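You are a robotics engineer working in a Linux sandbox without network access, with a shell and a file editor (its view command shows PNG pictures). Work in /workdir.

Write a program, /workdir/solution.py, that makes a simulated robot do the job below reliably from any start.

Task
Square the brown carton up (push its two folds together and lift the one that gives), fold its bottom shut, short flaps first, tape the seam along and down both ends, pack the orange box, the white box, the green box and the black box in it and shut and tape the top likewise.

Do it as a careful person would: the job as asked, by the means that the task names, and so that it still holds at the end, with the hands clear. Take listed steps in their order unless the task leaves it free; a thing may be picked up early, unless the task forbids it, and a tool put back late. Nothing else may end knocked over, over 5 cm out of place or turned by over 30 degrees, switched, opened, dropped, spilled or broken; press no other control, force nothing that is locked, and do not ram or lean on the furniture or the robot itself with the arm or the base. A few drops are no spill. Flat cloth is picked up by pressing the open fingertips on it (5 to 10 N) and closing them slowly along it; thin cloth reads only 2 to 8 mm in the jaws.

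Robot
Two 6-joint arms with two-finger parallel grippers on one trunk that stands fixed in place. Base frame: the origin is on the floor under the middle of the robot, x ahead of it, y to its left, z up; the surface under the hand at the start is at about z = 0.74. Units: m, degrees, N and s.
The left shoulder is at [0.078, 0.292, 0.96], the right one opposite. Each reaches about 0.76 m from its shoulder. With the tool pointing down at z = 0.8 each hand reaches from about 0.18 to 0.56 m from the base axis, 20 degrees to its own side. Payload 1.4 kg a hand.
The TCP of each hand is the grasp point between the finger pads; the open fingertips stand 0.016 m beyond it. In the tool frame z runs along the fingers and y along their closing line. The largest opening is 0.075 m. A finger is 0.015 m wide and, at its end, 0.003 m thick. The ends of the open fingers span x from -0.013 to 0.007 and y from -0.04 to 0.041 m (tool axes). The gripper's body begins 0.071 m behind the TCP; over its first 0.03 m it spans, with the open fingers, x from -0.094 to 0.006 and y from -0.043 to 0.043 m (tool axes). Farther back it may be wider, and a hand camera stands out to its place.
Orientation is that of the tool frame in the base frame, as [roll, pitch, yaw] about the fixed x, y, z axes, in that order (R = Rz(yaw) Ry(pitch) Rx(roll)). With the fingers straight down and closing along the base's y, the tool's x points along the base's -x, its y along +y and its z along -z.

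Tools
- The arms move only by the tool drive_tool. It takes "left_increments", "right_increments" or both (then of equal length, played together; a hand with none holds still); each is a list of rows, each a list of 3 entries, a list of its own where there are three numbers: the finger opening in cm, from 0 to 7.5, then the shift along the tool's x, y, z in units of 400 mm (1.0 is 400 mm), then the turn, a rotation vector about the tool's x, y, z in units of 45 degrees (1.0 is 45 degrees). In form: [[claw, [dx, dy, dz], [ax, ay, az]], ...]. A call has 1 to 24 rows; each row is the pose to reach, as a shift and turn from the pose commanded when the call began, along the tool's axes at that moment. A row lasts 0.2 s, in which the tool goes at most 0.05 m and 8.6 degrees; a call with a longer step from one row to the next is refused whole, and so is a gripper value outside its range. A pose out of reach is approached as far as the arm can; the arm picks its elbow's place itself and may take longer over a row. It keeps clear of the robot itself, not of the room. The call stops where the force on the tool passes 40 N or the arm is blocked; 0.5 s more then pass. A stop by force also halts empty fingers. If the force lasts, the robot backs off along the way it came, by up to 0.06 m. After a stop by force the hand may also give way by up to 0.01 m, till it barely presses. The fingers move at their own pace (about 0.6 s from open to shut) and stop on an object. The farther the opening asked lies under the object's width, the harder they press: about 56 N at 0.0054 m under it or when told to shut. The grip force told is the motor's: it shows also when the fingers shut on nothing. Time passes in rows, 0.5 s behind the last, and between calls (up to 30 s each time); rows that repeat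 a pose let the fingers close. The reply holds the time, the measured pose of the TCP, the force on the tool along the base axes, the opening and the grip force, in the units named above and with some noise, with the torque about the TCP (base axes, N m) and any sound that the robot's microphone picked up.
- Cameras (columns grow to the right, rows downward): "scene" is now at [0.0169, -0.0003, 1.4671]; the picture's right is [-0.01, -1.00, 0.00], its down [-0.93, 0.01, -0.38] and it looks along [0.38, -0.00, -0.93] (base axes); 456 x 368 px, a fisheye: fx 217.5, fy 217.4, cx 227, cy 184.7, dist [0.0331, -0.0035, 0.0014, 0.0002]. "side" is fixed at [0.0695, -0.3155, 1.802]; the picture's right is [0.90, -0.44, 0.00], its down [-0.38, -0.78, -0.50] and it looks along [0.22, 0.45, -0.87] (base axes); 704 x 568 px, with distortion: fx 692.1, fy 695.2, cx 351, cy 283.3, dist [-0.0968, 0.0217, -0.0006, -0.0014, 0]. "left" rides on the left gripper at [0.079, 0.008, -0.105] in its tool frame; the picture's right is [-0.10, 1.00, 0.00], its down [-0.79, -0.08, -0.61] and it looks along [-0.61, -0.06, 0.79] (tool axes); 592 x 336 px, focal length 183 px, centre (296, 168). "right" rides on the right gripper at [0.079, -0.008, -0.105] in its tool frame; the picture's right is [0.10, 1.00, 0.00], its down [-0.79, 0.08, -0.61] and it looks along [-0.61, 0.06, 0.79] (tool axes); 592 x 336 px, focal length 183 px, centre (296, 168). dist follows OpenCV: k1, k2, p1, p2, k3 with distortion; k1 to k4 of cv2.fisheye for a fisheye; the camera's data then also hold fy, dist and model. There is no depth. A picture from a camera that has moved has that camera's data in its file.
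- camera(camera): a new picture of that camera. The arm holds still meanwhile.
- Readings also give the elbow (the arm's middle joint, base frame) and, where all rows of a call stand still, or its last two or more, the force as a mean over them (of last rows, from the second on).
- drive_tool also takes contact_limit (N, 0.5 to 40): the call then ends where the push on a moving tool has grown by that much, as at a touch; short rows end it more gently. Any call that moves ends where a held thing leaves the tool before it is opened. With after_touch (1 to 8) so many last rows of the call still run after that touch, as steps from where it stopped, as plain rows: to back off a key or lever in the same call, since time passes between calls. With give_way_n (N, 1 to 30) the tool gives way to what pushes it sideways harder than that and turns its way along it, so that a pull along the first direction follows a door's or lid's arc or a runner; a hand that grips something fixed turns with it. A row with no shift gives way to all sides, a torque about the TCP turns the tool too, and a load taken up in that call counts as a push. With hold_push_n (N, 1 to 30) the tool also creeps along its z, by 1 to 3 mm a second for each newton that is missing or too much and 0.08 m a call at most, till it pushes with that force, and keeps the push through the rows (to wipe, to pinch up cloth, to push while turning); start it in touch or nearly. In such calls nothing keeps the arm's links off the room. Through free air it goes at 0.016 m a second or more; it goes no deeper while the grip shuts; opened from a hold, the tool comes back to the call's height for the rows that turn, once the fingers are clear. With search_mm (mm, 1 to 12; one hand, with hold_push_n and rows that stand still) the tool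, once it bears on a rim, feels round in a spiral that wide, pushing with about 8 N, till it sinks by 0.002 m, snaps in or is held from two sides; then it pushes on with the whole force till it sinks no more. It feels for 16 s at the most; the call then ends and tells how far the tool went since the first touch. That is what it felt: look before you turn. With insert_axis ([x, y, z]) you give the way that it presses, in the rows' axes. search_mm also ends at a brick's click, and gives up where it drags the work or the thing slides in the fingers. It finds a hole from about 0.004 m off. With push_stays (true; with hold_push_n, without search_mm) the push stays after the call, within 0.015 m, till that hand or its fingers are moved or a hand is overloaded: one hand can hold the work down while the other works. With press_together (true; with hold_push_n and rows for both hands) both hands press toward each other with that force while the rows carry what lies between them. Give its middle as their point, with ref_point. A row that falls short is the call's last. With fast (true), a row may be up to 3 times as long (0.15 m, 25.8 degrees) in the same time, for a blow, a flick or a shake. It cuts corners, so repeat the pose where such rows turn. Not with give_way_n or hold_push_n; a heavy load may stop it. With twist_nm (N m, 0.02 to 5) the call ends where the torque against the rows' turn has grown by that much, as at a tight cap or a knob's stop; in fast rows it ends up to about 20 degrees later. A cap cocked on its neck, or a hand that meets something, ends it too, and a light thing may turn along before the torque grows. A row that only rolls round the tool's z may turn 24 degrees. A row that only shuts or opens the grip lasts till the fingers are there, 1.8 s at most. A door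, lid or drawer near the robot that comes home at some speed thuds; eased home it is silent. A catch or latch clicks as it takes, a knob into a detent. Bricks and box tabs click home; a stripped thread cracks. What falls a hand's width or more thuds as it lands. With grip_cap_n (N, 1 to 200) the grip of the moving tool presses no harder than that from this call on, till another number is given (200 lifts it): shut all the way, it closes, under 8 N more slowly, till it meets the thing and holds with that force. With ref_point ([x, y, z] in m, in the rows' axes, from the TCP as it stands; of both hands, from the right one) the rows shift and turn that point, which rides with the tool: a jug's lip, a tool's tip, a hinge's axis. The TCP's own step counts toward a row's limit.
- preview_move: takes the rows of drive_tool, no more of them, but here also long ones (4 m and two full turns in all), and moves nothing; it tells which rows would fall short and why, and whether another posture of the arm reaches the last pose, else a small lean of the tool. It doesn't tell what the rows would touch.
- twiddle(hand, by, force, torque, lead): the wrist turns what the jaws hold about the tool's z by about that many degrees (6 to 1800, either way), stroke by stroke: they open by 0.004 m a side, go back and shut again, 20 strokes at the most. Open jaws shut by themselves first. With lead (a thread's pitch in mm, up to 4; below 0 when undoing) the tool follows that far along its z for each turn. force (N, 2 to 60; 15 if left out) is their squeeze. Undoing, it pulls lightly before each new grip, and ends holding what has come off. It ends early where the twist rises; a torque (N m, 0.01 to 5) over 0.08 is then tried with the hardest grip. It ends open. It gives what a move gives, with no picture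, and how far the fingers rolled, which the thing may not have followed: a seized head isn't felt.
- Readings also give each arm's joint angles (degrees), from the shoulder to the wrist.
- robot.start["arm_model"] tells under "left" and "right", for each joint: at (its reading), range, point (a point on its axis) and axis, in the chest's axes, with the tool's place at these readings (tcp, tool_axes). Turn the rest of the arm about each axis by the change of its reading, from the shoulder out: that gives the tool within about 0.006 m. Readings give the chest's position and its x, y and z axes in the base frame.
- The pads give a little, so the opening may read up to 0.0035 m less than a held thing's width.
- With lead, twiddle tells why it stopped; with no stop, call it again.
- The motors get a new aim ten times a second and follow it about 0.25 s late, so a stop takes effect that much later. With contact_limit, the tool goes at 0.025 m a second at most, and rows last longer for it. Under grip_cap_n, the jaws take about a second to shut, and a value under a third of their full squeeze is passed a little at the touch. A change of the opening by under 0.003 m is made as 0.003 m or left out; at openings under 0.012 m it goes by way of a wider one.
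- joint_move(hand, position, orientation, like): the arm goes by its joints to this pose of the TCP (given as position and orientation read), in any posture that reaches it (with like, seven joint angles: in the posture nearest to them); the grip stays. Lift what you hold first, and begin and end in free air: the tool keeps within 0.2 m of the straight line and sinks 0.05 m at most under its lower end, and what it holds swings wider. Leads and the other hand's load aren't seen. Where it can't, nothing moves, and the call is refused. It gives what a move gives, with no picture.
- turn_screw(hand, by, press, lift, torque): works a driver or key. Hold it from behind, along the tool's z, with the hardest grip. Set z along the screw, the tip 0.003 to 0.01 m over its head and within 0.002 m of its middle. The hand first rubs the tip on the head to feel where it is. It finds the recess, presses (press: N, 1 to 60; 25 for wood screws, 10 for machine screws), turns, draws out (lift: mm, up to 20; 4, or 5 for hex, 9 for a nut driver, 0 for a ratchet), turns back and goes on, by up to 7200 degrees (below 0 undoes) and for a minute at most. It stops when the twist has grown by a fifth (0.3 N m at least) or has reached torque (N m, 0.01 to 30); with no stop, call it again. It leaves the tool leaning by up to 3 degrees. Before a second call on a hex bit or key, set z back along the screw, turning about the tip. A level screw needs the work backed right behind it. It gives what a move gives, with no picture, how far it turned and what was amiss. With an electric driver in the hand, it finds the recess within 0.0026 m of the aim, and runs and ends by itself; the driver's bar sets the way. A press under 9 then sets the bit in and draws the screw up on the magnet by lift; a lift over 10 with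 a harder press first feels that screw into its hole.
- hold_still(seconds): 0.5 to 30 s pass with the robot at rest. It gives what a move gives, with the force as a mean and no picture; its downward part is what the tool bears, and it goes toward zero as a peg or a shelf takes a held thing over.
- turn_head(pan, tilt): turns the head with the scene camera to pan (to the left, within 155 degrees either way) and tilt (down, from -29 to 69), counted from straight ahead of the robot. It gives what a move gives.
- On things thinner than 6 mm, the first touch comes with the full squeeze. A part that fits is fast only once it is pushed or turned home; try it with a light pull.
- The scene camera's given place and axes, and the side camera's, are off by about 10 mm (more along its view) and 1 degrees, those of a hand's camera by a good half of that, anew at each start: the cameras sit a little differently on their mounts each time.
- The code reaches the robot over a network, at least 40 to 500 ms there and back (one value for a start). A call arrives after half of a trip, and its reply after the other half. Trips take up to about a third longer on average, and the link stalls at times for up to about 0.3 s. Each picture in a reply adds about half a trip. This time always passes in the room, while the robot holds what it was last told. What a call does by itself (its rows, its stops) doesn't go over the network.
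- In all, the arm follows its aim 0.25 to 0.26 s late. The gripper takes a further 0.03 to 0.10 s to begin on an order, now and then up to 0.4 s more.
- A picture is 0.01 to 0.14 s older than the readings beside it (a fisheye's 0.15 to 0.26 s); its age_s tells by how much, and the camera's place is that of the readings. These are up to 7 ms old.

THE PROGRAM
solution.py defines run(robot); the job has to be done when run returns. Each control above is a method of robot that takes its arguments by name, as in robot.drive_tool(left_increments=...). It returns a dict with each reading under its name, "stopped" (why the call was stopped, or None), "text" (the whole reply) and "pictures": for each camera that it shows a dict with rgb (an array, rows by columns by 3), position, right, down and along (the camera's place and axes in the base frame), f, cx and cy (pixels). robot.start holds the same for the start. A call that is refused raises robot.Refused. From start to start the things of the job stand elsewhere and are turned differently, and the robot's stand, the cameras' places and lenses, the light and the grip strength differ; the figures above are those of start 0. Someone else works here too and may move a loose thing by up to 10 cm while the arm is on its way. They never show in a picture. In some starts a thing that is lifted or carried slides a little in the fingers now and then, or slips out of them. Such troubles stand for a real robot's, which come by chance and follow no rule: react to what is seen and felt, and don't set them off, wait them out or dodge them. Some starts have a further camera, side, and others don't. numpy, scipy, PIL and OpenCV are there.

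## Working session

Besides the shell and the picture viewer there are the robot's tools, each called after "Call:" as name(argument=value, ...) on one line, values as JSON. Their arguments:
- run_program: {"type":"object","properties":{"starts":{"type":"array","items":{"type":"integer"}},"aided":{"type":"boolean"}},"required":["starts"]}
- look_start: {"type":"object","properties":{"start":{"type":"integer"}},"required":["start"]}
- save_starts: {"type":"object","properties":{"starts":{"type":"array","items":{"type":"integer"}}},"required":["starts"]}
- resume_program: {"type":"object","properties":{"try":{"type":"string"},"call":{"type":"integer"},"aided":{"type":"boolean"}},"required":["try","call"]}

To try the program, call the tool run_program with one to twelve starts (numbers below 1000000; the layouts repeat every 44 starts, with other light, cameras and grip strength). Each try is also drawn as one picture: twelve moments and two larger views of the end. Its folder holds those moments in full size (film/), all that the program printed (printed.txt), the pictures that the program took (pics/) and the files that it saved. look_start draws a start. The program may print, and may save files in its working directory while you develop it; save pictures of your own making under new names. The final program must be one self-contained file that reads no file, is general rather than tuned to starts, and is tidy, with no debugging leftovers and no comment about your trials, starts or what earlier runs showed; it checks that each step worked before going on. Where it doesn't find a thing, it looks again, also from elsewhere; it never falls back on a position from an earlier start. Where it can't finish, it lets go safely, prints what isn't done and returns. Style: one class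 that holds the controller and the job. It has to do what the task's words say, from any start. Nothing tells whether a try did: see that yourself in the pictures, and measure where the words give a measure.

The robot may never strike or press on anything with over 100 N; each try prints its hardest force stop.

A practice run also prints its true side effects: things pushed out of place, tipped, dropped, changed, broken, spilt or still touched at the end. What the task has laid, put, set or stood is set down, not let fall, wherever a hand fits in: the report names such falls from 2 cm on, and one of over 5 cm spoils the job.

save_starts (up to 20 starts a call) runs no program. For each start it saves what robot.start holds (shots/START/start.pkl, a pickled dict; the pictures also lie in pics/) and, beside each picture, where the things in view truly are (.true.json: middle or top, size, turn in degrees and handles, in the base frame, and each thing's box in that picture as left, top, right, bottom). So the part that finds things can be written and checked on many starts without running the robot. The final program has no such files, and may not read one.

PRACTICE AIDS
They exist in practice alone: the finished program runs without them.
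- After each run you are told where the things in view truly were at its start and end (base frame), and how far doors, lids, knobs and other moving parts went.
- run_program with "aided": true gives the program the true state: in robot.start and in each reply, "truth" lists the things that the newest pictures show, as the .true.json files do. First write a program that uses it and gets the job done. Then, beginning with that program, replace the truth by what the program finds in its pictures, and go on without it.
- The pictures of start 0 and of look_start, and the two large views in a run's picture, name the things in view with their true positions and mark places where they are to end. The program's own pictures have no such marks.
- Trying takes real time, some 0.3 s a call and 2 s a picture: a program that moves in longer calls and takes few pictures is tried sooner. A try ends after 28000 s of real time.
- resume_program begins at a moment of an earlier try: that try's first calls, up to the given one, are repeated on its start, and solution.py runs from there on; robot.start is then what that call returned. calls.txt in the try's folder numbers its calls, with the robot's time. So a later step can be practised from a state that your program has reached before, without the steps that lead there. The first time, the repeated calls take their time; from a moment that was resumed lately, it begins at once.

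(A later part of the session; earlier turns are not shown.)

```bash
cd /workdir && wc -l src/*.py && cat src/a_geo.py
```

```text
  434 src/a_geo.py
  293 src/b_core.py
   81 src/c_calib.py
  308 src/d_makeup.py
  214 src/e_tape.py
  229 src/f_boxes.py
   50 src/g_job.py
    3 src/z_end.py
 1612 total
"""Makes up a flat carton, tapes its bottom, packs four boxes and shuts and tapes its top.

Lengths are in metres and angles in degrees. A pose is a pair (position, rotation matrix) in the
base frame. A solid is the array of corners of a convex body.
"""
import contextlib
import functools
import itertools

import cv2
import numpy as np
from scipy.ndimage import gaussian_filter1d
from scipy.spatial.transform import Rotation

LEFT, RIGHT = HANDS = ('left', 'right')
SIDE, OTHER = {LEFT: 1, RIGHT: -1}, {LEFT: RIGHT, RIGHT: LEFT}
X, Y, Z = np.eye(3)
DOWN = np.diag([-1.0, 1.0, -1.0])
TABLE = 0.74

# The arms: joint ranges, link lengths, and how far each joint yields (degrees per N m).
RANGES = np.array([[-148, 173], [-88, 118], [2, 175], [-88, 88], [2, 178], [-118, 118]], float)
SHOULDER, UPPER_ARM, WRIST = 0.02, 0.264, 0.0741
FOREARM = np.array([-0.06, 0, 0.245])
TOOL = np.array([0.044, 0, 0.1663])
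YIELD = np.array([0.17, 0.17, 0.17, 5.05, 5.05, 5.05])
FLEX = 0.00025
TIP = np.array([-0.002, 0, 0.016])
OPEN = 7.5

# The carton's inside, the half heights of its walls, its flaps and its card; the boxes.
LENGTH, WIDTH, FLAP, CARD = 0.19, 0.13, 0.065, 0.004
HALF_FLAT = (LENGTH + WIDTH) / 2
HINGES = (0.0465, 0.042, 0.0465, 0.042)
ALL_UP, SHORT_IN, CREASED, SHUT = (0, 0, 0, 0), (0, 95, 0, 95), (52, 95, 52, 95), (90, 95, 90, 95)
FLAT = np.array([0.223, 0.328, 0.01])
BOX = np.array([0.072, 0.048, 0.034])
BOXES = ('orange', 'white', 'green', 'black')
TOTE = np.array([0.19, 0.19, 0.042])

# The tape gun's frame has x from the handle to the nose and z up as it lies; it is drawn along toward -y.
ROLLER, ROLLER_RADIUS = np.array([0.1415, -0.0505, 0.003]), 0.012
ROLLER_WAY = (LENGTH / 2 + CARD + ROLLER_RADIUS, HINGES[0] + CARD / 2 + ROLLER_RADIUS)
GUN = np.array([0.307, 0.125, 0.058])
GUN_MIDDLE, GUN_WEIGHT = np.array([0.03, 0, 0]), 4.5

# For each colour: the range of log(r/g), of log(g/b) and of the brightest channel, and the mix of
# channels that sets it off best from the bench.
MAT = np.array([93, 145, 184])
COLOURS = {
    'mat': ((-0.7, -0.28), (-0.45, -0.08), (110, 255), None),
    'brown': ((0.06, 0.36), (0.13, 0.55), (45, 255), (1, 0, -1)),
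    'orange': ((0.36, 1.0), (0.15, 1.6), (60, 255), (1, 0, -1)),
    'green': ((-2.5, -0.25), (0.1, 1.2), (30, 255), (0, 1, -1)),
    'white': ((-0.12, 0.1), (-0.1, 0.1), (190, 255), (1, 0, 0)),
    'black': ((-0.2, 0.1), (-0.2, 0.1), (0, 100), (0, 0, -1)),
    'grey': ((-0.1, 0.04), (-0.08, 0.05), (115, 200), None),
    'blue': ((-2.0, -0.3), (-2.5, -0.7), (70, 255), None),
    'red': ((0.6, 3.0), (-0.3, 0.25), (70, 255), (1, -0.5, -0.5)),
}


class Failure(RuntimeError):
    """A step of the job that could not be done."""


class Stopped(Failure):
    """A move that the robot ended early."""


def vec(*values):
    return np.array(values, float)


def unit(v):
    return v / np.linalg.norm(v)


def rot(axis, degrees):
    x, y, z = axis
    cross = np.array([[0, -z, y], [z, 0, -x], [-y, x, 0]])
    angle = np.radians(degrees)
    return np.eye(3) + np.sin(angle) * cross + (1 - np.cos(angle)) * cross @ cross


def turned(rotation_vector):
    return Rotation.from_rotvec(rotation_vector, degrees=True).as_matrix()


def turn_between(start, end):
    """The rotation vector from one orientation to another, in the axes of the first."""
    return Rotation.from_matrix(start.T @ end).as_rotvec(degrees=True)


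def bearing(v):
    return np.degrees(np.arctan2(v[1], v[0]))


def wrap(angle, period):
    return (angle + period / 2) % period - period / 2


def facing(hand, lean=0, tilt=0, yaw=0, roll=0):
    """Fingers down, rolled, leant with the tips inward, tilted with the tips ahead, then yawed."""
    side = SIDE[hand]
    return rot(Z, yaw) @ rot(Y, -tilt) @ rot(X, -side * lean) @ rot(Z, side * roll) @ DOWN


def tip_at(point, axes):
    """The pose that has the fingertips at a point."""
    return point - axes @ TIP, axes


def tip_on(point, axes, normal=Z):
    """The same for shut fingers whose corner is to touch a surface there."""
    return tip_at(point + np.abs(normal @ axes) @ (0.0075, 0.003, 0) * normal, axes)


def arm_base(hand):
    return vec(0.06, 0.3 * SIDE[hand], 0.96)


def links(hand, q):
    """The shoulder, elbow, two wrist points and TCP at some joint angles, and the tool's axes."""
    side = SIDE[hand]
    steps = ((rot(Z, -side * q[0]), SHOULDER * X), (rot(Y, q[1]), UPPER_ARM * Z), (rot(Y, q[2]), FOREARM),
             (rot(Y, q[3]), WRIST * Z), (rot(X, side * (90 - q[4])) @ rot(Z, -side * q[5]), TOOL))
    points, axes = [arm_base(hand)], np.eye(3)
    for joint, link in steps:
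        axes = axes @ joint
        points.append(points[-1] + axes @ link)
    return points[1:], axes


def forward(hand, q):
    points, axes = links(hand, q)
    return points[-1], axes


def inverse(hand, position, axes):
    """The joint angles for a pose, and the reach (in mm) that the arm has left there."""
    side = SIDE[hand]
    wrist = position - axes @ TOOL - arm_base(hand)
    heading = bearing(wrist)
    local = rot(Z, -heading) @ axes
    pitch = (np.arctan2(local[0, 2], local[2, 2]) + 0.4 * np.pi) % (2 * np.pi) - 0.4 * np.pi
    out = np.hypot(*wrist[:2]) - SHOULDER - WRIST * np.sin(pitch)
    up = wrist[2] - WRIST * np.cos(pitch)
    forearm, span = np.linalg.norm(FOREARM), np.hypot(out, up)
    bend = np.arccos(np.clip((span ** 2 - UPPER_ARM ** 2 - forearm ** 2) / (2 * UPPER_ARM * forearm), -1, 1))
    shoulder = np.arctan2(out, up) - np.arctan2(forearm * np.sin(bend), UPPER_ARM + forearm * np.cos(bend))
    elbow = bend + np.arctan2(-FOREARM[0], FOREARM[2])
    q = np.degrees([0, shoulder, elbow, pitch - shoulder - elbow,
                    np.pi / 2 + side * np.arcsin(np.clip(local[1, 2], -1, 1)),
                    -side * np.arctan2(local[1, 0], local[1, 1])])
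    q[0] = -side * heading
    return q, (UPPER_ARM + forearm - span) * 1000


def arm_with_errors(hand, q, errors):
    """The tool's pose on an arm whose joints' zeros (six errors), place (three) and plumb (two) are off."""
    position, axes = forward(hand, q + errors[:6])
    plumb = rot(X, errors[9]) @ rot(Y, errors[10])
    return arm_base(hand) + plumb @ (position - arm_base(hand)) + errors[6:9], plumb @ axes


def block(low, high):
    return np.array(list(itertools.product(*zip(low, high))), float)


def placed(solid, position, axes):
    return solid @ axes.T + position


def hand_solids(opening):
    """Fingers, body, wrist and camera in the tool frame, at an opening in metres."""
    finger = vec((0.006, 0, 0.016), (-0.009, 0, 0.016), (0.006, 0.003, 0.016), (-0.009, 0.003, 0.016),
                 (0.006, 0, -0.065), (0.006, 0.024, -0.055), (-0.094, 0, -0.047), (-0.094, 0, -0.065),
                 (-0.094, 0.012, -0.055), (-0.05, 0.036, -0.06), (-0.02, 0.036, -0.06)) + opening / 2 * Y
    return [finger, finger * (1, -1, 1), block((-0.094, -0.05, -0.09), (0.006, 0.05, -0.064)),
            block((-0.078, -0.034, -0.2), (-0.01, 0.034, -0.09)), block((0.06, -0.025, -0.127), (0.098, 0.025, -0.089))]


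@functools.lru_cache
def hand_points(opening):
    """Points all over the hand, in the tool frame."""
    return np.array([a + (b - a) * share for solid in hand_solids(opening)
                     for a, b in itertools.combinations(solid, 2) for share in np.linspace(0, 1, 7)])


def clearance(pose, opening, obstacles):
    """How near a hand comes to the table or to obstacles, each a cuboid's (x, y, yaw, underside) and size."""
    points = placed(hand_points(opening), *pose[:2])
    gaps = [np.abs((points - (x, y, base + size[2] / 2)) @ rot(Z, yaw)) - size / 2 for (x, y, yaw, base), size in obstacles]
    return min([points[:, 2].min() - TABLE] + [gap.max(1).min() for gap in gaps])


def carton_solids(centre, axes, fold=90, upper=ALL_UP, lower=ALL_UP):
    """The carton's four walls, each followed by its flaps toward +z and -z, folded in by the given angles.

    In the carton's frame x runs along the long walls and z along the tube. The walls face -y, +x, +y and -x.
    """
    across = rot(Z, fold) @ X
    corner = -(LENGTH * X + WIDTH * across) / 2
    solids = []
    for i, along in enumerate((X, across, -X, -across)):
        span, out = (LENGTH, WIDTH)[i % 2], np.cross(along, Z)
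        wall = block((-CARD / 2, 0, -HINGES[i]), (span + CARD / 2, CARD, HINGES[i]))
        flap = block((CARD / 2, -CARD / 2, 0), (span - CARD / 2, CARD / 2, FLAP + i % 2 * CARD / 2))
        solids.append(placed(wall, corner, np.c_[along, out, Z]))
        for end, angle in ((1, upper[i]), (-1, lower[i])):
            flap_axes = rot(along, -end * angle) @ np.c_[along, out, end * Z]
            solids.append(placed(flap, corner + out * CARD / 2 + end * HINGES[i] * Z, flap_axes))
        corner = corner + span * along
    return [placed(solid, centre, axes) for solid in solids]


def lying(x, y, yaw, skew=0, fold=2):
    """The solids of the carton on its side, with its bottom toward the robot; flat unless a fold is given."""
    fold += skew * np.sin(np.radians(fold))
    centre = vec(x, y, TABLE + CARD + WIDTH / 2 * np.sin(np.radians(fold)))
    return carton_solids(centre, rot(Z, yaw) @ np.c_[-Y, Z, -X], fold)


def on_flaps(x, y, yaw, skew=0, upper=ALL_UP):
    """The solids of the carton standing on its open flaps, out of square by a skew."""
    return carton_solids(vec(x, y, TABLE + HINGES[0] + FLAP), rot(Z, yaw), 90 + skew, upper)


def upright(x, y, yaw, skew=0, upper=ALL_UP):
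    """The solids of the carton standing on its shut bottom."""
    return carton_solids(vec(x, y, TABLE + HINGES[0] + CARD / 4), rot(Z, yaw), 90 + skew, upper, SHUT)


def box_solids(x, y, yaw, base=TABLE, size=BOX):
    """A box's top face and the whole box."""
    return [placed(block(size * (-0.5, -0.5, low), size * (0.5, 0.5, 1)), vec(x, y, base), rot(Z, yaw)) for low in (1, 0)]


def gun_solids(position, axes):
    """The red parts of the tape gun: its handle and the hub of its roll."""
    hub = np.array([vec(0.035, 0.008, 0.025) + rot(Z, angle) @ (0.0365 * X) for angle in range(0, 360, 24)])
    return [placed(solid, position, axes) for solid in (block((-0.152, -0.027, -0.015), (-0.024, -0.007, 0.014)), hub)]


def gun_lying(x, y, yaw):
    return gun_solids(vec(x, y, TABLE + GUN[2] / 2), rot(Z, yaw))


def project(view, points):
    """Where points of the base frame lie in a picture."""
    local = (points - view['position']) @ view['axes']
    if view.get('model') == 'fisheye':
        radius = np.hypot(local[..., 0], local[..., 1]) + 1e-9
        angle = np.arctan2(radius, local[..., 2])
        scale = angle * np.polyval([*view['dist'][::-1], 1], angle ** 2) / radius
    else:
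        scale = 1 / np.maximum(local[..., 2], 0.004)
    return local[..., :2] * scale[..., None] * (view['f'], view.get('fy', view['f'])) + (view['cx'], view['cy'])


def sample(image, pixels):
    pixels = pixels.astype(np.float32)
    return cv2.remap(image, pixels[..., 0], pixels[..., 1], cv2.INTER_LINEAR)


def is_colour(rgb, colour):
    logs = np.log(rgb + (40.0 if colour == 'black' else 3.0))
    values = (logs[..., 0] - logs[..., 1], logs[..., 1] - logs[..., 2], rgb.max(-1))
    return np.all([(low <= value) & (value <= high) for value, (low, high) in zip(values, COLOURS[colour])], axis=0)


def balanced(rgb):
    """A picture with its exposure and colour cast taken out by the look of the bench mat, if that is in it."""
    mat = rgb[is_colour(rgb, 'mat')]
    gain = MAT / np.median(mat, axis=0) if len(mat) > 1500 else 1
    return np.where(rgb.min(-1, keepdims=True) > 236, 255, np.minimum(rgb * gain, 255)).astype(np.float32)


def shadow(view, solids):
    """The mask of the pixels that solids cover."""
    mask = np.zeros(view['rgb'].shape[:2], np.uint8)
    for solid in solids:
        if ((solid - view['position']) @ view['axes'][:, 2]).max() > 0.01:
            hull = cv2.convexHull(np.rint(project(view, solid) * 16).astype(np.int32))
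            cv2.fillConvexPoly(mask, hull, 255, shift=4)
    return mask


def outline(view, solids, spacing=4):
    """Points on the unhidden silhouette of solids, as weights on their corners, and the outward normals."""
    corners = np.concatenate(solids)
    weights, tangents, first = [], [], 0
    for solid in solids:
        pixels = project(view, solid).astype(np.float32)
        hull = cv2.convexHull(pixels, returnPoints=False).ravel()
        for i, j in zip(hull, np.roll(hull, -1)):
            count = int(min(np.linalg.norm(pixels[j] - pixels[i]) / spacing, 40))
            for share in (np.arange(count) + 1) / (count + 1):
                weights.append(np.zeros(len(corners)))
                weights[-1][[first + i, first + j]] = 1 - share, share
                tangents.append(solid[j] - solid[i])
        first += len(solid)
    weights, tangents = np.reshape(weights, (-1, len(corners))), np.reshape(tangents, (-1, 3))
    pixels = project(view, weights @ corners)
    normals = (project(view, weights @ corners + 0.01 * tangents) - pixels)[:, ::-1] * (1, -1)
    normals /= np.linalg.norm(normals, axis=1, keepdims=True)
    if not len(pixels):
        return weights, normals
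    probes = pixels[:, None] + normals[:, None] * vec(-3, 2, 4)[:, None]
    keep = (sample(shadow(view, solids), probes)[:, 1:] < 128).all(1) & sample(view['clear'], probes).all(1)
    return weights[keep], normals[keep]


def find_edges(view, pixels, normals, colour, reach):
    """How far along each normal a region of some colour ends; NaN where it doesn't within reach."""
    steps = np.arange(-reach - 4, reach + 4.1, 0.5)
    probes = pixels[:, None] + normals[:, None] * steps[:, None]
    strips = sample(view['rgb'], probes)
    fall = -gaussian_filter1d(strips @ COLOURS[colour][3], 1.6, axis=1, order=1)
    inside = is_colour(strips, colour)
    clear = sample(view['clear'], probes) > 0
    ends = (np.roll(inside, 4, 1) | np.roll(inside, 7, 1)) & ~np.roll(inside, -7, 1) & np.roll(clear, -4, 1)
    peaks = (fall >= np.roll(fall, 1, 1)) & (fall >= np.roll(fall, -1, 1)) & (fall > 2.5) & (np.abs(steps) <= reach)
    score = fall * (ends & peaks) / (1 + (steps / reach) ** 2)
    rows, best = np.arange(len(pixels)), score.argmax(1)
    before, at, after = (fall[rows, best + k] for k in (-1, 0, 1))
    offsets = steps[best] + 0.25 * (after - before) / np.maximum(2 * at - before - after, 1e-6)
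    return np.where(score[rows, best] > 0, offsets, np.nan)


def fit_outline(build, start, spread, colour, reaches, extra=lambda x: ()):
    """Fits the parameters of build(x) -> (solids, views) so that the silhouettes lie on the pictures' edges.

    Spread is how far each parameter may be off its start; extra(x) gives further, weighted residuals.
    Returns the parameters and, for each view, its number of silhouette points and of those on an edge.
    """
    start, spread = np.asarray(start, float), np.asarray(spread, float)
    change = np.zeros(len(start))
    for reach in reaches:
        solids, views = build(start + change * spread)
        marks, counts = [], []
        for view in views:
            weights, normals = outline(view, solids)
            pixels = project(view, weights @ np.concatenate(solids))
            offsets = find_edges(view, pixels, normals, colour, reach) if len(pixels) else np.zeros(0)
            found = ~np.isnan(offsets)
            marks.append((weights[found], normals[found], (pixels + normals * offsets[:, None])[found]))
            counts.append((len(offsets), np.sum(np.abs(offsets[found]) < 1.2)))

        def misses(change):
            x = start + change * spread
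            solids, views = build(x)
            corners = np.concatenate(solids)
            return np.concatenate([np.sum((project(view, weights @ corners) - edges) * normals, axis=1)
                                   for view, (weights, normals, edges) in zip(views, marks)] + [extra(x)])

        miss = misses(change)
        slopes = np.array([(misses(change + 0.01 * e) - miss) / 0.01 for e in np.eye(len(start))]).T
        step, edge_count = np.zeros(len(start)), sum(len(mark[0]) for mark in marks)
        for tolerance in np.geomspace(reach, max(0.5, reach / 8), 5):
            trust = 0.5 / (1 + ((miss + slopes @ step) / tolerance) ** 2)
            trust[edge_count:] = 1
            step = -np.linalg.solve(slopes.T * trust @ slopes + np.eye(len(start)), slopes.T * trust @ miss + change)
        change += step
    return start + change * spread, np.array(counts)


def level_grid(x, y, height, half, cell):
    steps = np.arange(-half, half + 1) * cell
    return np.dstack([*np.meshgrid(x + steps, y + steps, indexing='ij'), np.full((len(steps),) * 2, height)])


def search(view, shape, colour, guess, reach, yaws, cell=0.003, core=slice(None)):
    """The (x, y, yaw) near a guess at which the solids shape(x, y, yaw) best match a colour, and a score up to 1.

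    The core solids should have the colour, and nothing should have it just outside all the solids.
    """
    corners = np.concatenate(shape(*guess[:2], 0))
    half, play = int(np.linalg.norm(np.ptp(corners, axis=0)) / 1.5 / cell) + 8, int(reach / cell)
    places = level_grid(*guess[:2], np.concatenate(shape(*guess[:2], 0)[core])[:, 2].mean(), half + play, cell)
    pixels = project(view, places)
    votes = np.where(is_colour(sample(view['rgb'], pixels), colour), 1, -1) * (sample(view['clear'], pixels) > 0)
    found = []
    for yaw in yaws:
        solids = shape(*guess[:2], yaw)
        inside, whole = (sample(shadow(view, part), pixels[play:-play, play:-play]) // 128
                         for part in (solids[core], solids))
        rim = cv2.dilate(whole, np.ones((7, 7))) - whole
        pattern = inside / max(inside.sum(), 1) - rim / max(rim.sum(), 1)
        scores = cv2.matchTemplate(votes.astype(np.float32), pattern.astype(np.float32) / 2, cv2.TM_CCORR)
        row, column = np.unravel_index(scores.argmax(), scores.shape)
        found.append((scores.max(), *places[row + half, column + half, :2], yaw))
    score, *pose = max(found)
    return vec(*pose), score


def locate(view, shape, colour, guess, reach, turn, core=slice(None)):
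    """A coarse search within some reach and turn of a guess, and then a fine one."""
    guess = search(view, shape, colour, guess, reach, guess[2] + np.arange(-turn, turn + 1, 10), 0.004, core)[0]
    return search(view, shape, colour, guess, 0.015, guess[2] + np.arange(-14, 15, 2), 0.0015, core)


def fit_box(view, colour, guess, reach, turn):
    """The (x, y, yaw) of a box within some reach and turn of a guess, and a score.

    The print is filtered out first. The white box stands out by its top only, and the black one is
    also tried in a brightened picture, which parts it from its shadow.
    """
    shape, core = functools.partial(box_solids, base=guess[3]), slice(1 if colour == 'white' else 2)
    plain = cv2.morphologyEx(view['rgb'], cv2.MORPH_CLOSE if colour == 'white' else cv2.MORPH_OPEN,
                             np.ones((7, 7) if view['camera'] in HANDS else (3, 3)))
    views = [dict(view, rgb=plain * gain) for gain in ((1, 1.25, 1.5) if colour == 'black' else (1,))]
    rough, score, view = max(((*locate(view, shape, colour, guess, reach, turn, core), view) for view in views),
                             key=lambda found: found[1])
    return fit_outline(lambda x: (shape(*x)[core], [view]), rough, (0.01, 0.01, 20), colour, (3, 2, 2, 1.5))[0], score


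def fit_carton(view, shape, guess, reach, turn):
    """The (x, y, yaw, skew) near a guess of the carton whose solids are shape(x, y, yaw, skew), and a score up to 1."""
    rough, cover = search(view, shape, 'brown', guess, reach, guess[2] + np.arange(-turn, turn + 1, 3))
    place, [(points, matched)] = fit_outline(lambda x: (shape(*x), [view]), (*rough, 0), (0.02, 0.02, 5, 4), 'brown',
                                             (7, 5, 3, 2))
    return place, matched / max(points, 20) * (cover > 0.5)


def tape_cover(view, carton, spots):
    """The share of some (x, z) in the seam's plane at which the carton is more orange than to either side."""
    points = np.array([[(x, y, z) for y in (-0.044, -0.01, 0.01, 0.044)] for x, z in spots])
    rgb = sample(cv2.blur(view['rgb'], (3, 3)), project(view, placed(points, *carton)))
    tint = np.log((rgb[..., 0] + 3) / (rgb[..., 2] + 3))
    return np.mean(tint[:, 1:3].min(1) > np.maximum(tint[:, ::3].max(1), 0.3) + 0.13)
```

```bash
cd /workdir && cat src/b_core.py src/c_calib.py
```

```text
class CartonPacker:
    """The controller and the job."""

    HEAD_TILT = 65
    PARKED = vec(-65, -10, 105, 70, 90, 0)
    REST_POSTURE = vec(0, 20, 100, 60, 90, 0)
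    FINGER_ENDS = vec((0.004, -0.04, 0.015), (0.004, 0.04, 0.015))

    def __init__(self, robot):
        self.robot = robot
        self.reading = robot.start
        self.arm_errors = {hand: np.zeros(11) for hand in HANDS}
        self.mount_errors = {camera: np.zeros(6) for camera in (*HANDS, 'scene')}
        self.command = {hand: self.read_pose(hand) for hand in HANDS}
        self.aim = dict(self.command)
        self.claw = {hand: OPEN for hand in HANDS}
        self.burden = {hand: None for hand in HANDS}
        self.heard = ''
        self.boxes, self.row, self.fixtures = {}, [], []
        self.flat = self.spot = self.solids = self.skew = self.floor = None
        self.gun_place, self.steer = None, 0

    # ---- Readings and motion. Poses are true ones: the arms' errors are taken out on the way. ----

    def read_pose(self, hand):
        return (np.array(self.reading[hand + '_position'], float),
                Rotation.from_euler('xyz', self.reading[hand + '_orientation'], degrees=True).as_matrix())

    def read_joints(self, hand):
        return inverse(hand, *self.read_pose(hand))[0]

    def true_pose(self, hand, q):
        return arm_with_errors(hand, q, self.arm_errors[hand])

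    def pose(self, hand):
        return self.true_pose(hand, self.read_joints(hand))

    def tip(self, hand):
        position, axes = self.pose(hand)
        return position + axes @ TIP

    def force(self, hand):
        return np.array(self.reading.get(hand + '_mean force', self.reading[hand + '_contact_force']), float)

    def opening(self, hand):
        return self.reading[hand + '_grip_width']

    def joints_for(self, hand, pose):
        """The joint readings at a pose, and the margin to the end of the arm's reach (negative beyond it)."""
        errors = self.arm_errors[hand]
        plumb = rot(X, errors[9]) @ rot(Y, errors[10])
        q, reach = inverse(hand, (pose[0] - errors[6:9] - arm_base(hand)) @ plumb + arm_base(hand), plumb.T @ pose[1])
        q = q - errors[:6]
        return q, min(reach, *(q - RANGES[:, 0]), *(RANGES[:, 1] - q))

    def margin(self, hand, pose):
        return self.joints_for(hand, pose)[1]

    def reaching(self, hand, pose_for, axes, margin=6, most=48):
        """The pose_for(axes) whose axes are tilted away from the arm's base as little as its reach allows."""
        pivot = np.cross(unit((pose_for(axes)[0] - arm_base(hand)) * (1, 1, 0)), Z)
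        poses = []
        for tilt in range(0, most + 1, 2):
            poses.append(pose_for(rot(pivot, tilt) @ axes))
            if self.margin(hand, poses[-1]) >= margin:
                break
        return max(poses, key=lambda pose: self.margin(hand, pose))

    def yielding(self, hand, q, force, point):
        """How far the joints yield while the tool exerts a force at one of its points."""
        def place(q):
            return placed(point, *self.true_pose(hand, q))
        return YIELD * [(place(q + 0.01 * e) - place(q)) @ force / np.radians(0.01) for e in np.eye(6)]

    def pushing(self, hand, pose, force, point=TIP):
        """The aim that leaves the soft arm at a pose while it exerts a force."""
        q = self.joints_for(hand, (pose[0] + FLEX * force, pose[1]))[0]
        return self.true_pose(hand, q + self.yielding(hand, q, force, point))

    def poke(self, hand, point, axes, force=0 * Z, place=tip_at):
        """The aim for shut fingers that press with their tips at a point."""
        return (*self.reaching(hand, lambda axes: self.pushing(hand, place(point, axes), force), axes), 0)

    def joint_aim(self, hand, pose):
        """The joint angles to command for a pose, with the sag under what the hand carries made up for."""
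        q = self.joints_for(hand, pose)[0]
        return q if self.burden[hand] is None else q + self.yielding(hand, q, *self.burden[hand])

    def move(self, left=(), right=(), step=0.04, hold=0, **options):
        """Leads the hands together through poses, each with an optional finger opening in cm as third entry.

        A row covers at most step metres; hold repeats the last row.
        """
        ways = {hand: way if isinstance(way, list) else [way] for hand, way in zip(HANDS, (left, right)) if way}
        rows = {hand: [] for hand in ways}
        for i in range(max(map(len, ways.values()))):
            goals = {hand: way[min(i, len(way) - 1)] for hand, way in ways.items()}
            turns = {hand: turn_between(self.aim[hand][1], goals[hand][1]) for hand in ways}
            count = int(max(max(np.linalg.norm(goals[hand][0] - self.aim[hand][0]) / step,
                                np.linalg.norm(turns[hand]) / 7.5) for hand in ways) - 1e-3) + 1
            for hand, (position, axes, *claw) in goals.items():
                start, start_axes = self.aim[hand]
                self.claw[hand] = claw[0] if claw else self.claw[hand]
                for share in np.arange(1, count + 1) / count:
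                    pose = start + (position - start) * share, start_axes @ turned(turns[hand] * share)
                    rows[hand].append((self.joint_aim(hand, pose), self.claw[hand]))
                self.aim[hand] = position, axes
        self.play({hand: rows[hand] + rows[hand][-1:] * hold for hand in rows}, **options)

    def follow(self, stages, **options):
        """Moves through stages, each of which holds a pose for every hand that takes part."""
        self.move(**{hand: [stage[hand] for stage in stages] for hand in stages[0]}, **options)

    def swing(self, left=None, right=None, hold=0):
        """Takes the hands through free air to poses, with the joints turning evenly and no dip on the way."""
        rows = {}
        for hand, goal in zip(HANDS, (left, right)):
            if goal:
                start, end = inverse(hand, *self.command[hand])[0], self.joint_aim(hand, goal)
                floor = min(self.underside(hand, start), self.underside(hand, end))
                self.aim[hand], self.claw[hand] = goal[:2], goal[2] if len(goal) > 2 else self.claw[hand]
                rows[hand] = []
                for share in [*(0.5 - 0.5 * np.cos(np.linspace(0, np.pi, 8)[1:]))] + [1] * hold:
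                    q = start + (end - start) * share
                    while self.underside(hand, q) < floor - 0.003:
                        q[1] -= 0.5
                    rows[hand].append((q, self.claw[hand]))
        self.play(rows)

    def underside(self, hand, q):
        return placed(np.concatenate(hand_solids(0.075)), *self.true_pose(hand, q))[:, 2].min()

    def play(self, rows, **options):
        """Drives rows of (joint readings, finger opening), with rows put in between where a step is too long."""
        here = {hand: inverse(hand, *self.command[hand])[0] for hand in rows}
        poses = {hand: [] for hand in rows}
        for row in zip(*rows.values()):
            goals = {hand: np.clip(q, RANGES[:, 0] + 1, RANGES[:, 1] - 1) for hand, (q, _) in zip(rows, row)}
            for count in itertools.count(1):
                parts = {hand: [forward(hand, q) for q in np.linspace(here[hand], goals[hand], count + 1)]
                         for hand in rows}
                if all(np.linalg.norm(b[0] - a[0]) < 0.048 and np.linalg.norm(turn_between(a[1], b[1])) < 8.4
                       for part in parts.values() for a, b in zip(part, part[1:])):
                    break
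            for hand, (_, claw) in zip(rows, row):
                poses[hand] += [(*pose, claw) for pose in parts[hand][1:]]
            here = goals
        for first in range(0, max(map(len, poses.values())), 24):
            increments = {}
            for hand in rows:
                origin, axes = self.command[hand]
                increments[hand + '_increments'] = [
                    [float(claw), list((position - origin) @ axes / 0.4), list(turn_between(axes, goal) / 45)]
                    for position, goal, claw in poses[hand][first:first + 24]]
                self.command[hand] = poses[hand][first:first + 24][-1][:2]
            self.reading = self.robot.drive_tool(**increments, **options)
            self.heard += str(self.reading.get('heard', ''))
            trouble = self.reading['stopped'] or next((key for key in self.reading if 'out of reach' in key), None)
            if trouble:
                self.command.update({hand: self.read_pose(hand) for hand in rows})
                self.aim.update({hand: self.pose(hand) for hand in rows})
                raise Stopped(trouble)

    def settle(self, left=None, right=None, tolerance=0.0012, tries=3):
        """Brings the hands to poses in free air, making up for what the joints' friction leaves short."""
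        goals = {hand: goal for hand, goal in zip(HANDS, (left, right)) if goal}
        self.move(hold=1, **goals)
        for _ in range(tries):
            rows = {}
            for hand, goal in goals.items():
                if np.linalg.norm(self.pose(hand)[0] - goal[0]) > tolerance:
                    short = self.joints_for(hand, goal)[0] - self.read_joints(hand)
                    rows[hand] = [(inverse(hand, *self.command[hand])[0] + 0.8 * short, self.claw[hand])] * 2
            if rows:
                self.play(rows)

    def shifted(self, hand, offset, *claw):
        return (self.aim[hand][0] + offset, self.aim[hand][1], *claw)

    def lower(self, hand, depth, force=4, step=0.003):
        """Lowers a hand step by step until something bears it; tells if that happened within a depth."""
        self.move(hold=2, **{hand: self.shifted(hand, -step * Z)})
        free = self.force(hand)[2]
        for _ in range(round(depth / step) - 1):
            self.move(hold=2, **{hand: self.shifted(hand, -step * Z)})
            if self.force(hand)[2] > free + force:
                return True
        return False

    def bear_down(self, hand, aim_for, force):
        """Finds the rise at which aim_for(rise) has a hand press down with some force."""
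        rise = 0
        for _ in range(4):
            self.move(hold=2, **{hand: aim_for(rise)})
            excess = self.force(hand)[2] - force
            if abs(excess) < 3:
                break
            rise += excess / 3500
        return rise

    def grip(self, hand, claw, rows=4, **options):
        self.move(**{hand: self.shifted(hand, 0 * Z, claw)}, hold=rows - 1, **options)

    def wait(self, seconds):
        self.reading = self.robot.hold_still(seconds=seconds)

    def park(self, *hands):
        """Swings hands out to the sides, where they hide nothing from the head."""
        self.swing(**{hand: self.true_pose(hand, self.PARKED) for hand in hands})

    def back_off(self, *hands):
        """Draws hands out of whatever they are at, and up."""
        for hand in hands:
            position, axes = self.pose(hand)
            position = position - 0.02 * axes[:, 2]
            high = self.reaching(hand, lambda axes: (position + max(1 - position[2], 0.03) * Z, axes), axes, 1)
            for pose in (position, axes), high:
                with contextlib.suppress(Stopped):
                    self.move(**{hand: pose}, step=0.02)

    # ---- Pictures ----

    def robot_solids(self, camera):
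        """The parts of the robot that can hide something from a camera."""
        solids = [block((0.1, y, 0.86), (0.16, y + 0.1, 0.9)) for y in np.arange(-0.4, 0.35, 0.1)]
        for hand in HANDS:
            parts = [placed(solid, *self.pose(hand)) for solid in hand_solids(self.opening(hand))]
            joints = [block(point - size, point + size)
                      for point, size in zip(links(hand, self.read_joints(hand))[0], (0.038, 0.038, 0.046, 0.04))]
            solids += parts[:3] if hand == camera else parts + [np.r_[a, b] for a, b in zip(joints, joints[1:])]
        return solids

    def corrected(self, view, arm_errors, mount_errors):
        """A view with its camera moved from where it was reported to where the errors put it."""
        position, axes = view['reported']
        if view['camera'] in HANDS:
            read, read_axes = forward(view['camera'], view['joints'])
            true, true_axes = arm_with_errors(view['camera'], view['joints'], arm_errors)
            position, axes = true + true_axes @ read_axes.T @ (position - read), true_axes @ read_axes.T @ axes
        return dict(view, position=position + axes @ mount_errors[:3], axes=axes @ turned(mount_errors[3:]))

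    def look(self, camera):
        """A new picture, with its camera's true pose and the mask of what the robot doesn't hide."""
        view = dict(self.robot.camera(camera=camera)['pictures'][camera], camera=camera)
        axes = Rotation.from_matrix(np.c_[view['right'], view['down'], view['along']]).as_matrix()
        view.update(rgb=balanced(view['rgb']), reported=(np.array(view['position'], float), axes),
                    joints=self.read_joints(camera) if camera in HANDS else None)
        view = self.corrected(view, self.arm_errors.get(camera), self.mount_errors[camera])
        view['clear'] = 255 - cv2.dilate(shadow(view, self.robot_solids(camera)), np.ones((9, 9), np.uint8))
        return view

    def viewpoints(self):
        """Pictures of the bench from one place after another, for as long as more are asked for."""
        yield self.look('scene')
        for pan in (-20, 20):
            self.robot.turn_head(pan=pan, tilt=58)
            view = self.look('scene')
            self.robot.turn_head(pan=0, tilt=self.HEAD_TILT)
            yield view
        for hand in HANDS:
            if all(burden is None for burden in self.burden.values()):
                self.swing(hold=2, **{hand: (vec(0.5, 0.12 * SIDE[hand], 1.08), facing(hand, 10, 40, -20 * SIDE[hand]), OPEN)})
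                view = self.look(hand)
                self.park(hand)
                yield view

    def seek(self, name, find):
        """What find(view) makes of the first picture in which it finds its thing."""
        for view in self.viewpoints():
            if (found := find(view)) is not None:
                return found
        raise Failure(f'the {name} was not found')

    def seek_carton(self, name, shapes, guess, reach, turn):
        """The (x, y, yaw) of the carton, which has one of some shapes."""
        def find(view):
            fits = [(*fit_carton(view, shape, guess, reach, turn), shape) for shape in shapes]
            place, score, shape = max(fits, key=lambda fit: fit[1])
            return (place, shape) if score > 0.55 else None
        place, shape = self.seek(name, find)
        self.solids, self.skew = shape(*place), place[3]
        return place[:3]

    def confirm_carton(self):
        """Looks, with the hands about to touch it, whether the carton is still where it was found."""
        view, centre = self.look('scene'), np.concatenate(self.solids).mean(0)

        def moved(x):
            return [placed(solid - centre, centre + (*x[:2], 0), rot(Z, x[2])) for solid in self.solids], [view]
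        shift, [(points, matched)] = fit_outline(moved, np.zeros(3), (0.01, 0.01, 4), 'brown', (8, 4, 2))
        if matched < 0.4 * points or np.any(np.abs(shift) > (0.007, 0.007, 5)):
            raise Failure('the carton is not where it was')

    # ---- Calibration on the flat carton ----

    def find_flat(self):
        self.flat = self.seek_carton('flat carton', [lying], (0.38, 0.03, 0), 0.26, 60)
        return self.flat

    def survey(self, hand, centre):
        """Pictures of a spot from one hand, in postures that differ in every joint."""
        views = []
        heading = bearing(centre - arm_base(hand))
        for lean, tilt, roll in ((30, 25, 40), (30, 25, -45), (10, 36, -60), (0, 14, 0), (-12, 25, -20),
                                 (0, 30, 70), (15, 38, 20)):
            axes = facing(hand, lean, tilt, heading, roll)
            position = centre + 0.02 * axes[:, 0]
            position += axes[:, 2] * (0.94 - position[2]) / axes[2, 2]
            position += max(0.165 - placed(hand_points(0.075), position, axes)[:, 0].min(), 0) * X
            if self.margin(hand, (position, axes)) > 2:
                with contextlib.suppress(Stopped):
                    self.swing(hold=3, **{hand: (position, axes)})
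                views.append(self.look(hand))
        self.park(hand)
        return views

    def fingertips(self, view, mount_errors):
        """Where the ends of the open fingers should be in a picture from their hand."""
        ends = placed(self.FINGER_ENDS, *forward(view['camera'], view['joints']))
        return project(self.corrected(view, np.zeros(11), mount_errors), ends)

    def find_fingertips(self, views):
        """Where one hand's pictures show the ends of its open fingers, which are dark in all of them."""
        brightest = np.max([view['rgb'].max(-1) for view in views], axis=0)
        found = []
        for column, row in self.fingertips(views[0], np.zeros(6)):
            columns, rows = np.meshgrid(np.arange(-22, 22, 0.25) + column, np.arange(-20, 30, 0.25) + row)
            patch = sample(brightest, np.dstack([columns, rows]))
            dark = patch < (np.percentile(patch, 3) + np.percentile(patch, 65)) / 2
            labels = cv2.connectedComponents(dark.astype(np.uint8))[1]
            finger = labels == np.bincount(labels[dark]).argmax()
            end = np.argsort(rows[finger], kind='stable')[:200]
            found.append((columns[finger][end].mean(), rows[finger][end].mean()))
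        return np.array(found)

    def fit_errors(self, views, flat):
        """Finds the errors of both arms and all cameras from pictures of the flat carton."""
        own = {hand: [view for view in views if view['camera'] == hand] for hand in HANDS}
        tips = {hand: self.find_fingertips(own[hand]) for hand in HANDS}

        def unpack(x):
            arms, mounts = {}, {'scene': x[3:9]}
            for hand, part in zip(HANDS, np.split(x[9:], 2)):
                # An arm's errors are known to cancel, more or less, at the tool in its resting posture.
                arms[hand], mounts[hand] = part[:11].copy(), part[11:]
                arms[hand][6:9] += (forward(hand, self.REST_POSTURE)[0] + part[6:9]
                                    - arm_with_errors(hand, self.REST_POSTURE, part)[0])
            return arms, mounts

        def build(x):
            arms, mounts = unpack(x)
            return lying(*x[:3]), [self.corrected(v, arms.get(v['camera']), mounts[v['camera']]) for v in views]

        def tip_misses(x):
            return np.ravel([self.fingertips(own[hand][0], unpack(x)[1][hand]) - tips[hand] for hand in HANDS]) / 0.6

        camera_spread = (0.004, 0.004, 0.008, 0.6, 0.6, 0.6)
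        arm_spread = (0.6, 0.6, 0.6, 5, 1.5, 1.5, 0.005, 0.005, 0.005, 1, 1, *camera_spread)
        spread = (0.02, 0.02, 2, *np.multiply(camera_spread, 2), *arm_spread, *arm_spread)
        x, counts = fit_outline(build, np.r_[flat, np.zeros(40)], spread, 'brown', (30, 16, 8, 4, 2.5, 2), tip_misses)
        if counts[:, 1].sum() < 0.6 * counts[:, 0].sum():
            raise Failure('the pictures of the flat carton do not agree')
        self.arm_errors, self.mount_errors = unpack(x)

    def calibrate(self):
        """Works out the errors of the arms and cameras from pictures of the flat carton."""
        self.robot.turn_head(pan=0, tilt=self.HEAD_TILT)
        self.park(*HANDS)
        flat = self.find_flat()
        views = [view for hand in HANDS for view in self.survey(hand, vec(*flat[:2], TABLE))]
        if np.any(np.abs(self.find_flat() - flat) > (0.002, 0.002, 1)):
            raise Failure('the flat carton was moved')
        self.fit_errors([self.look('scene')] + views, flat)
```

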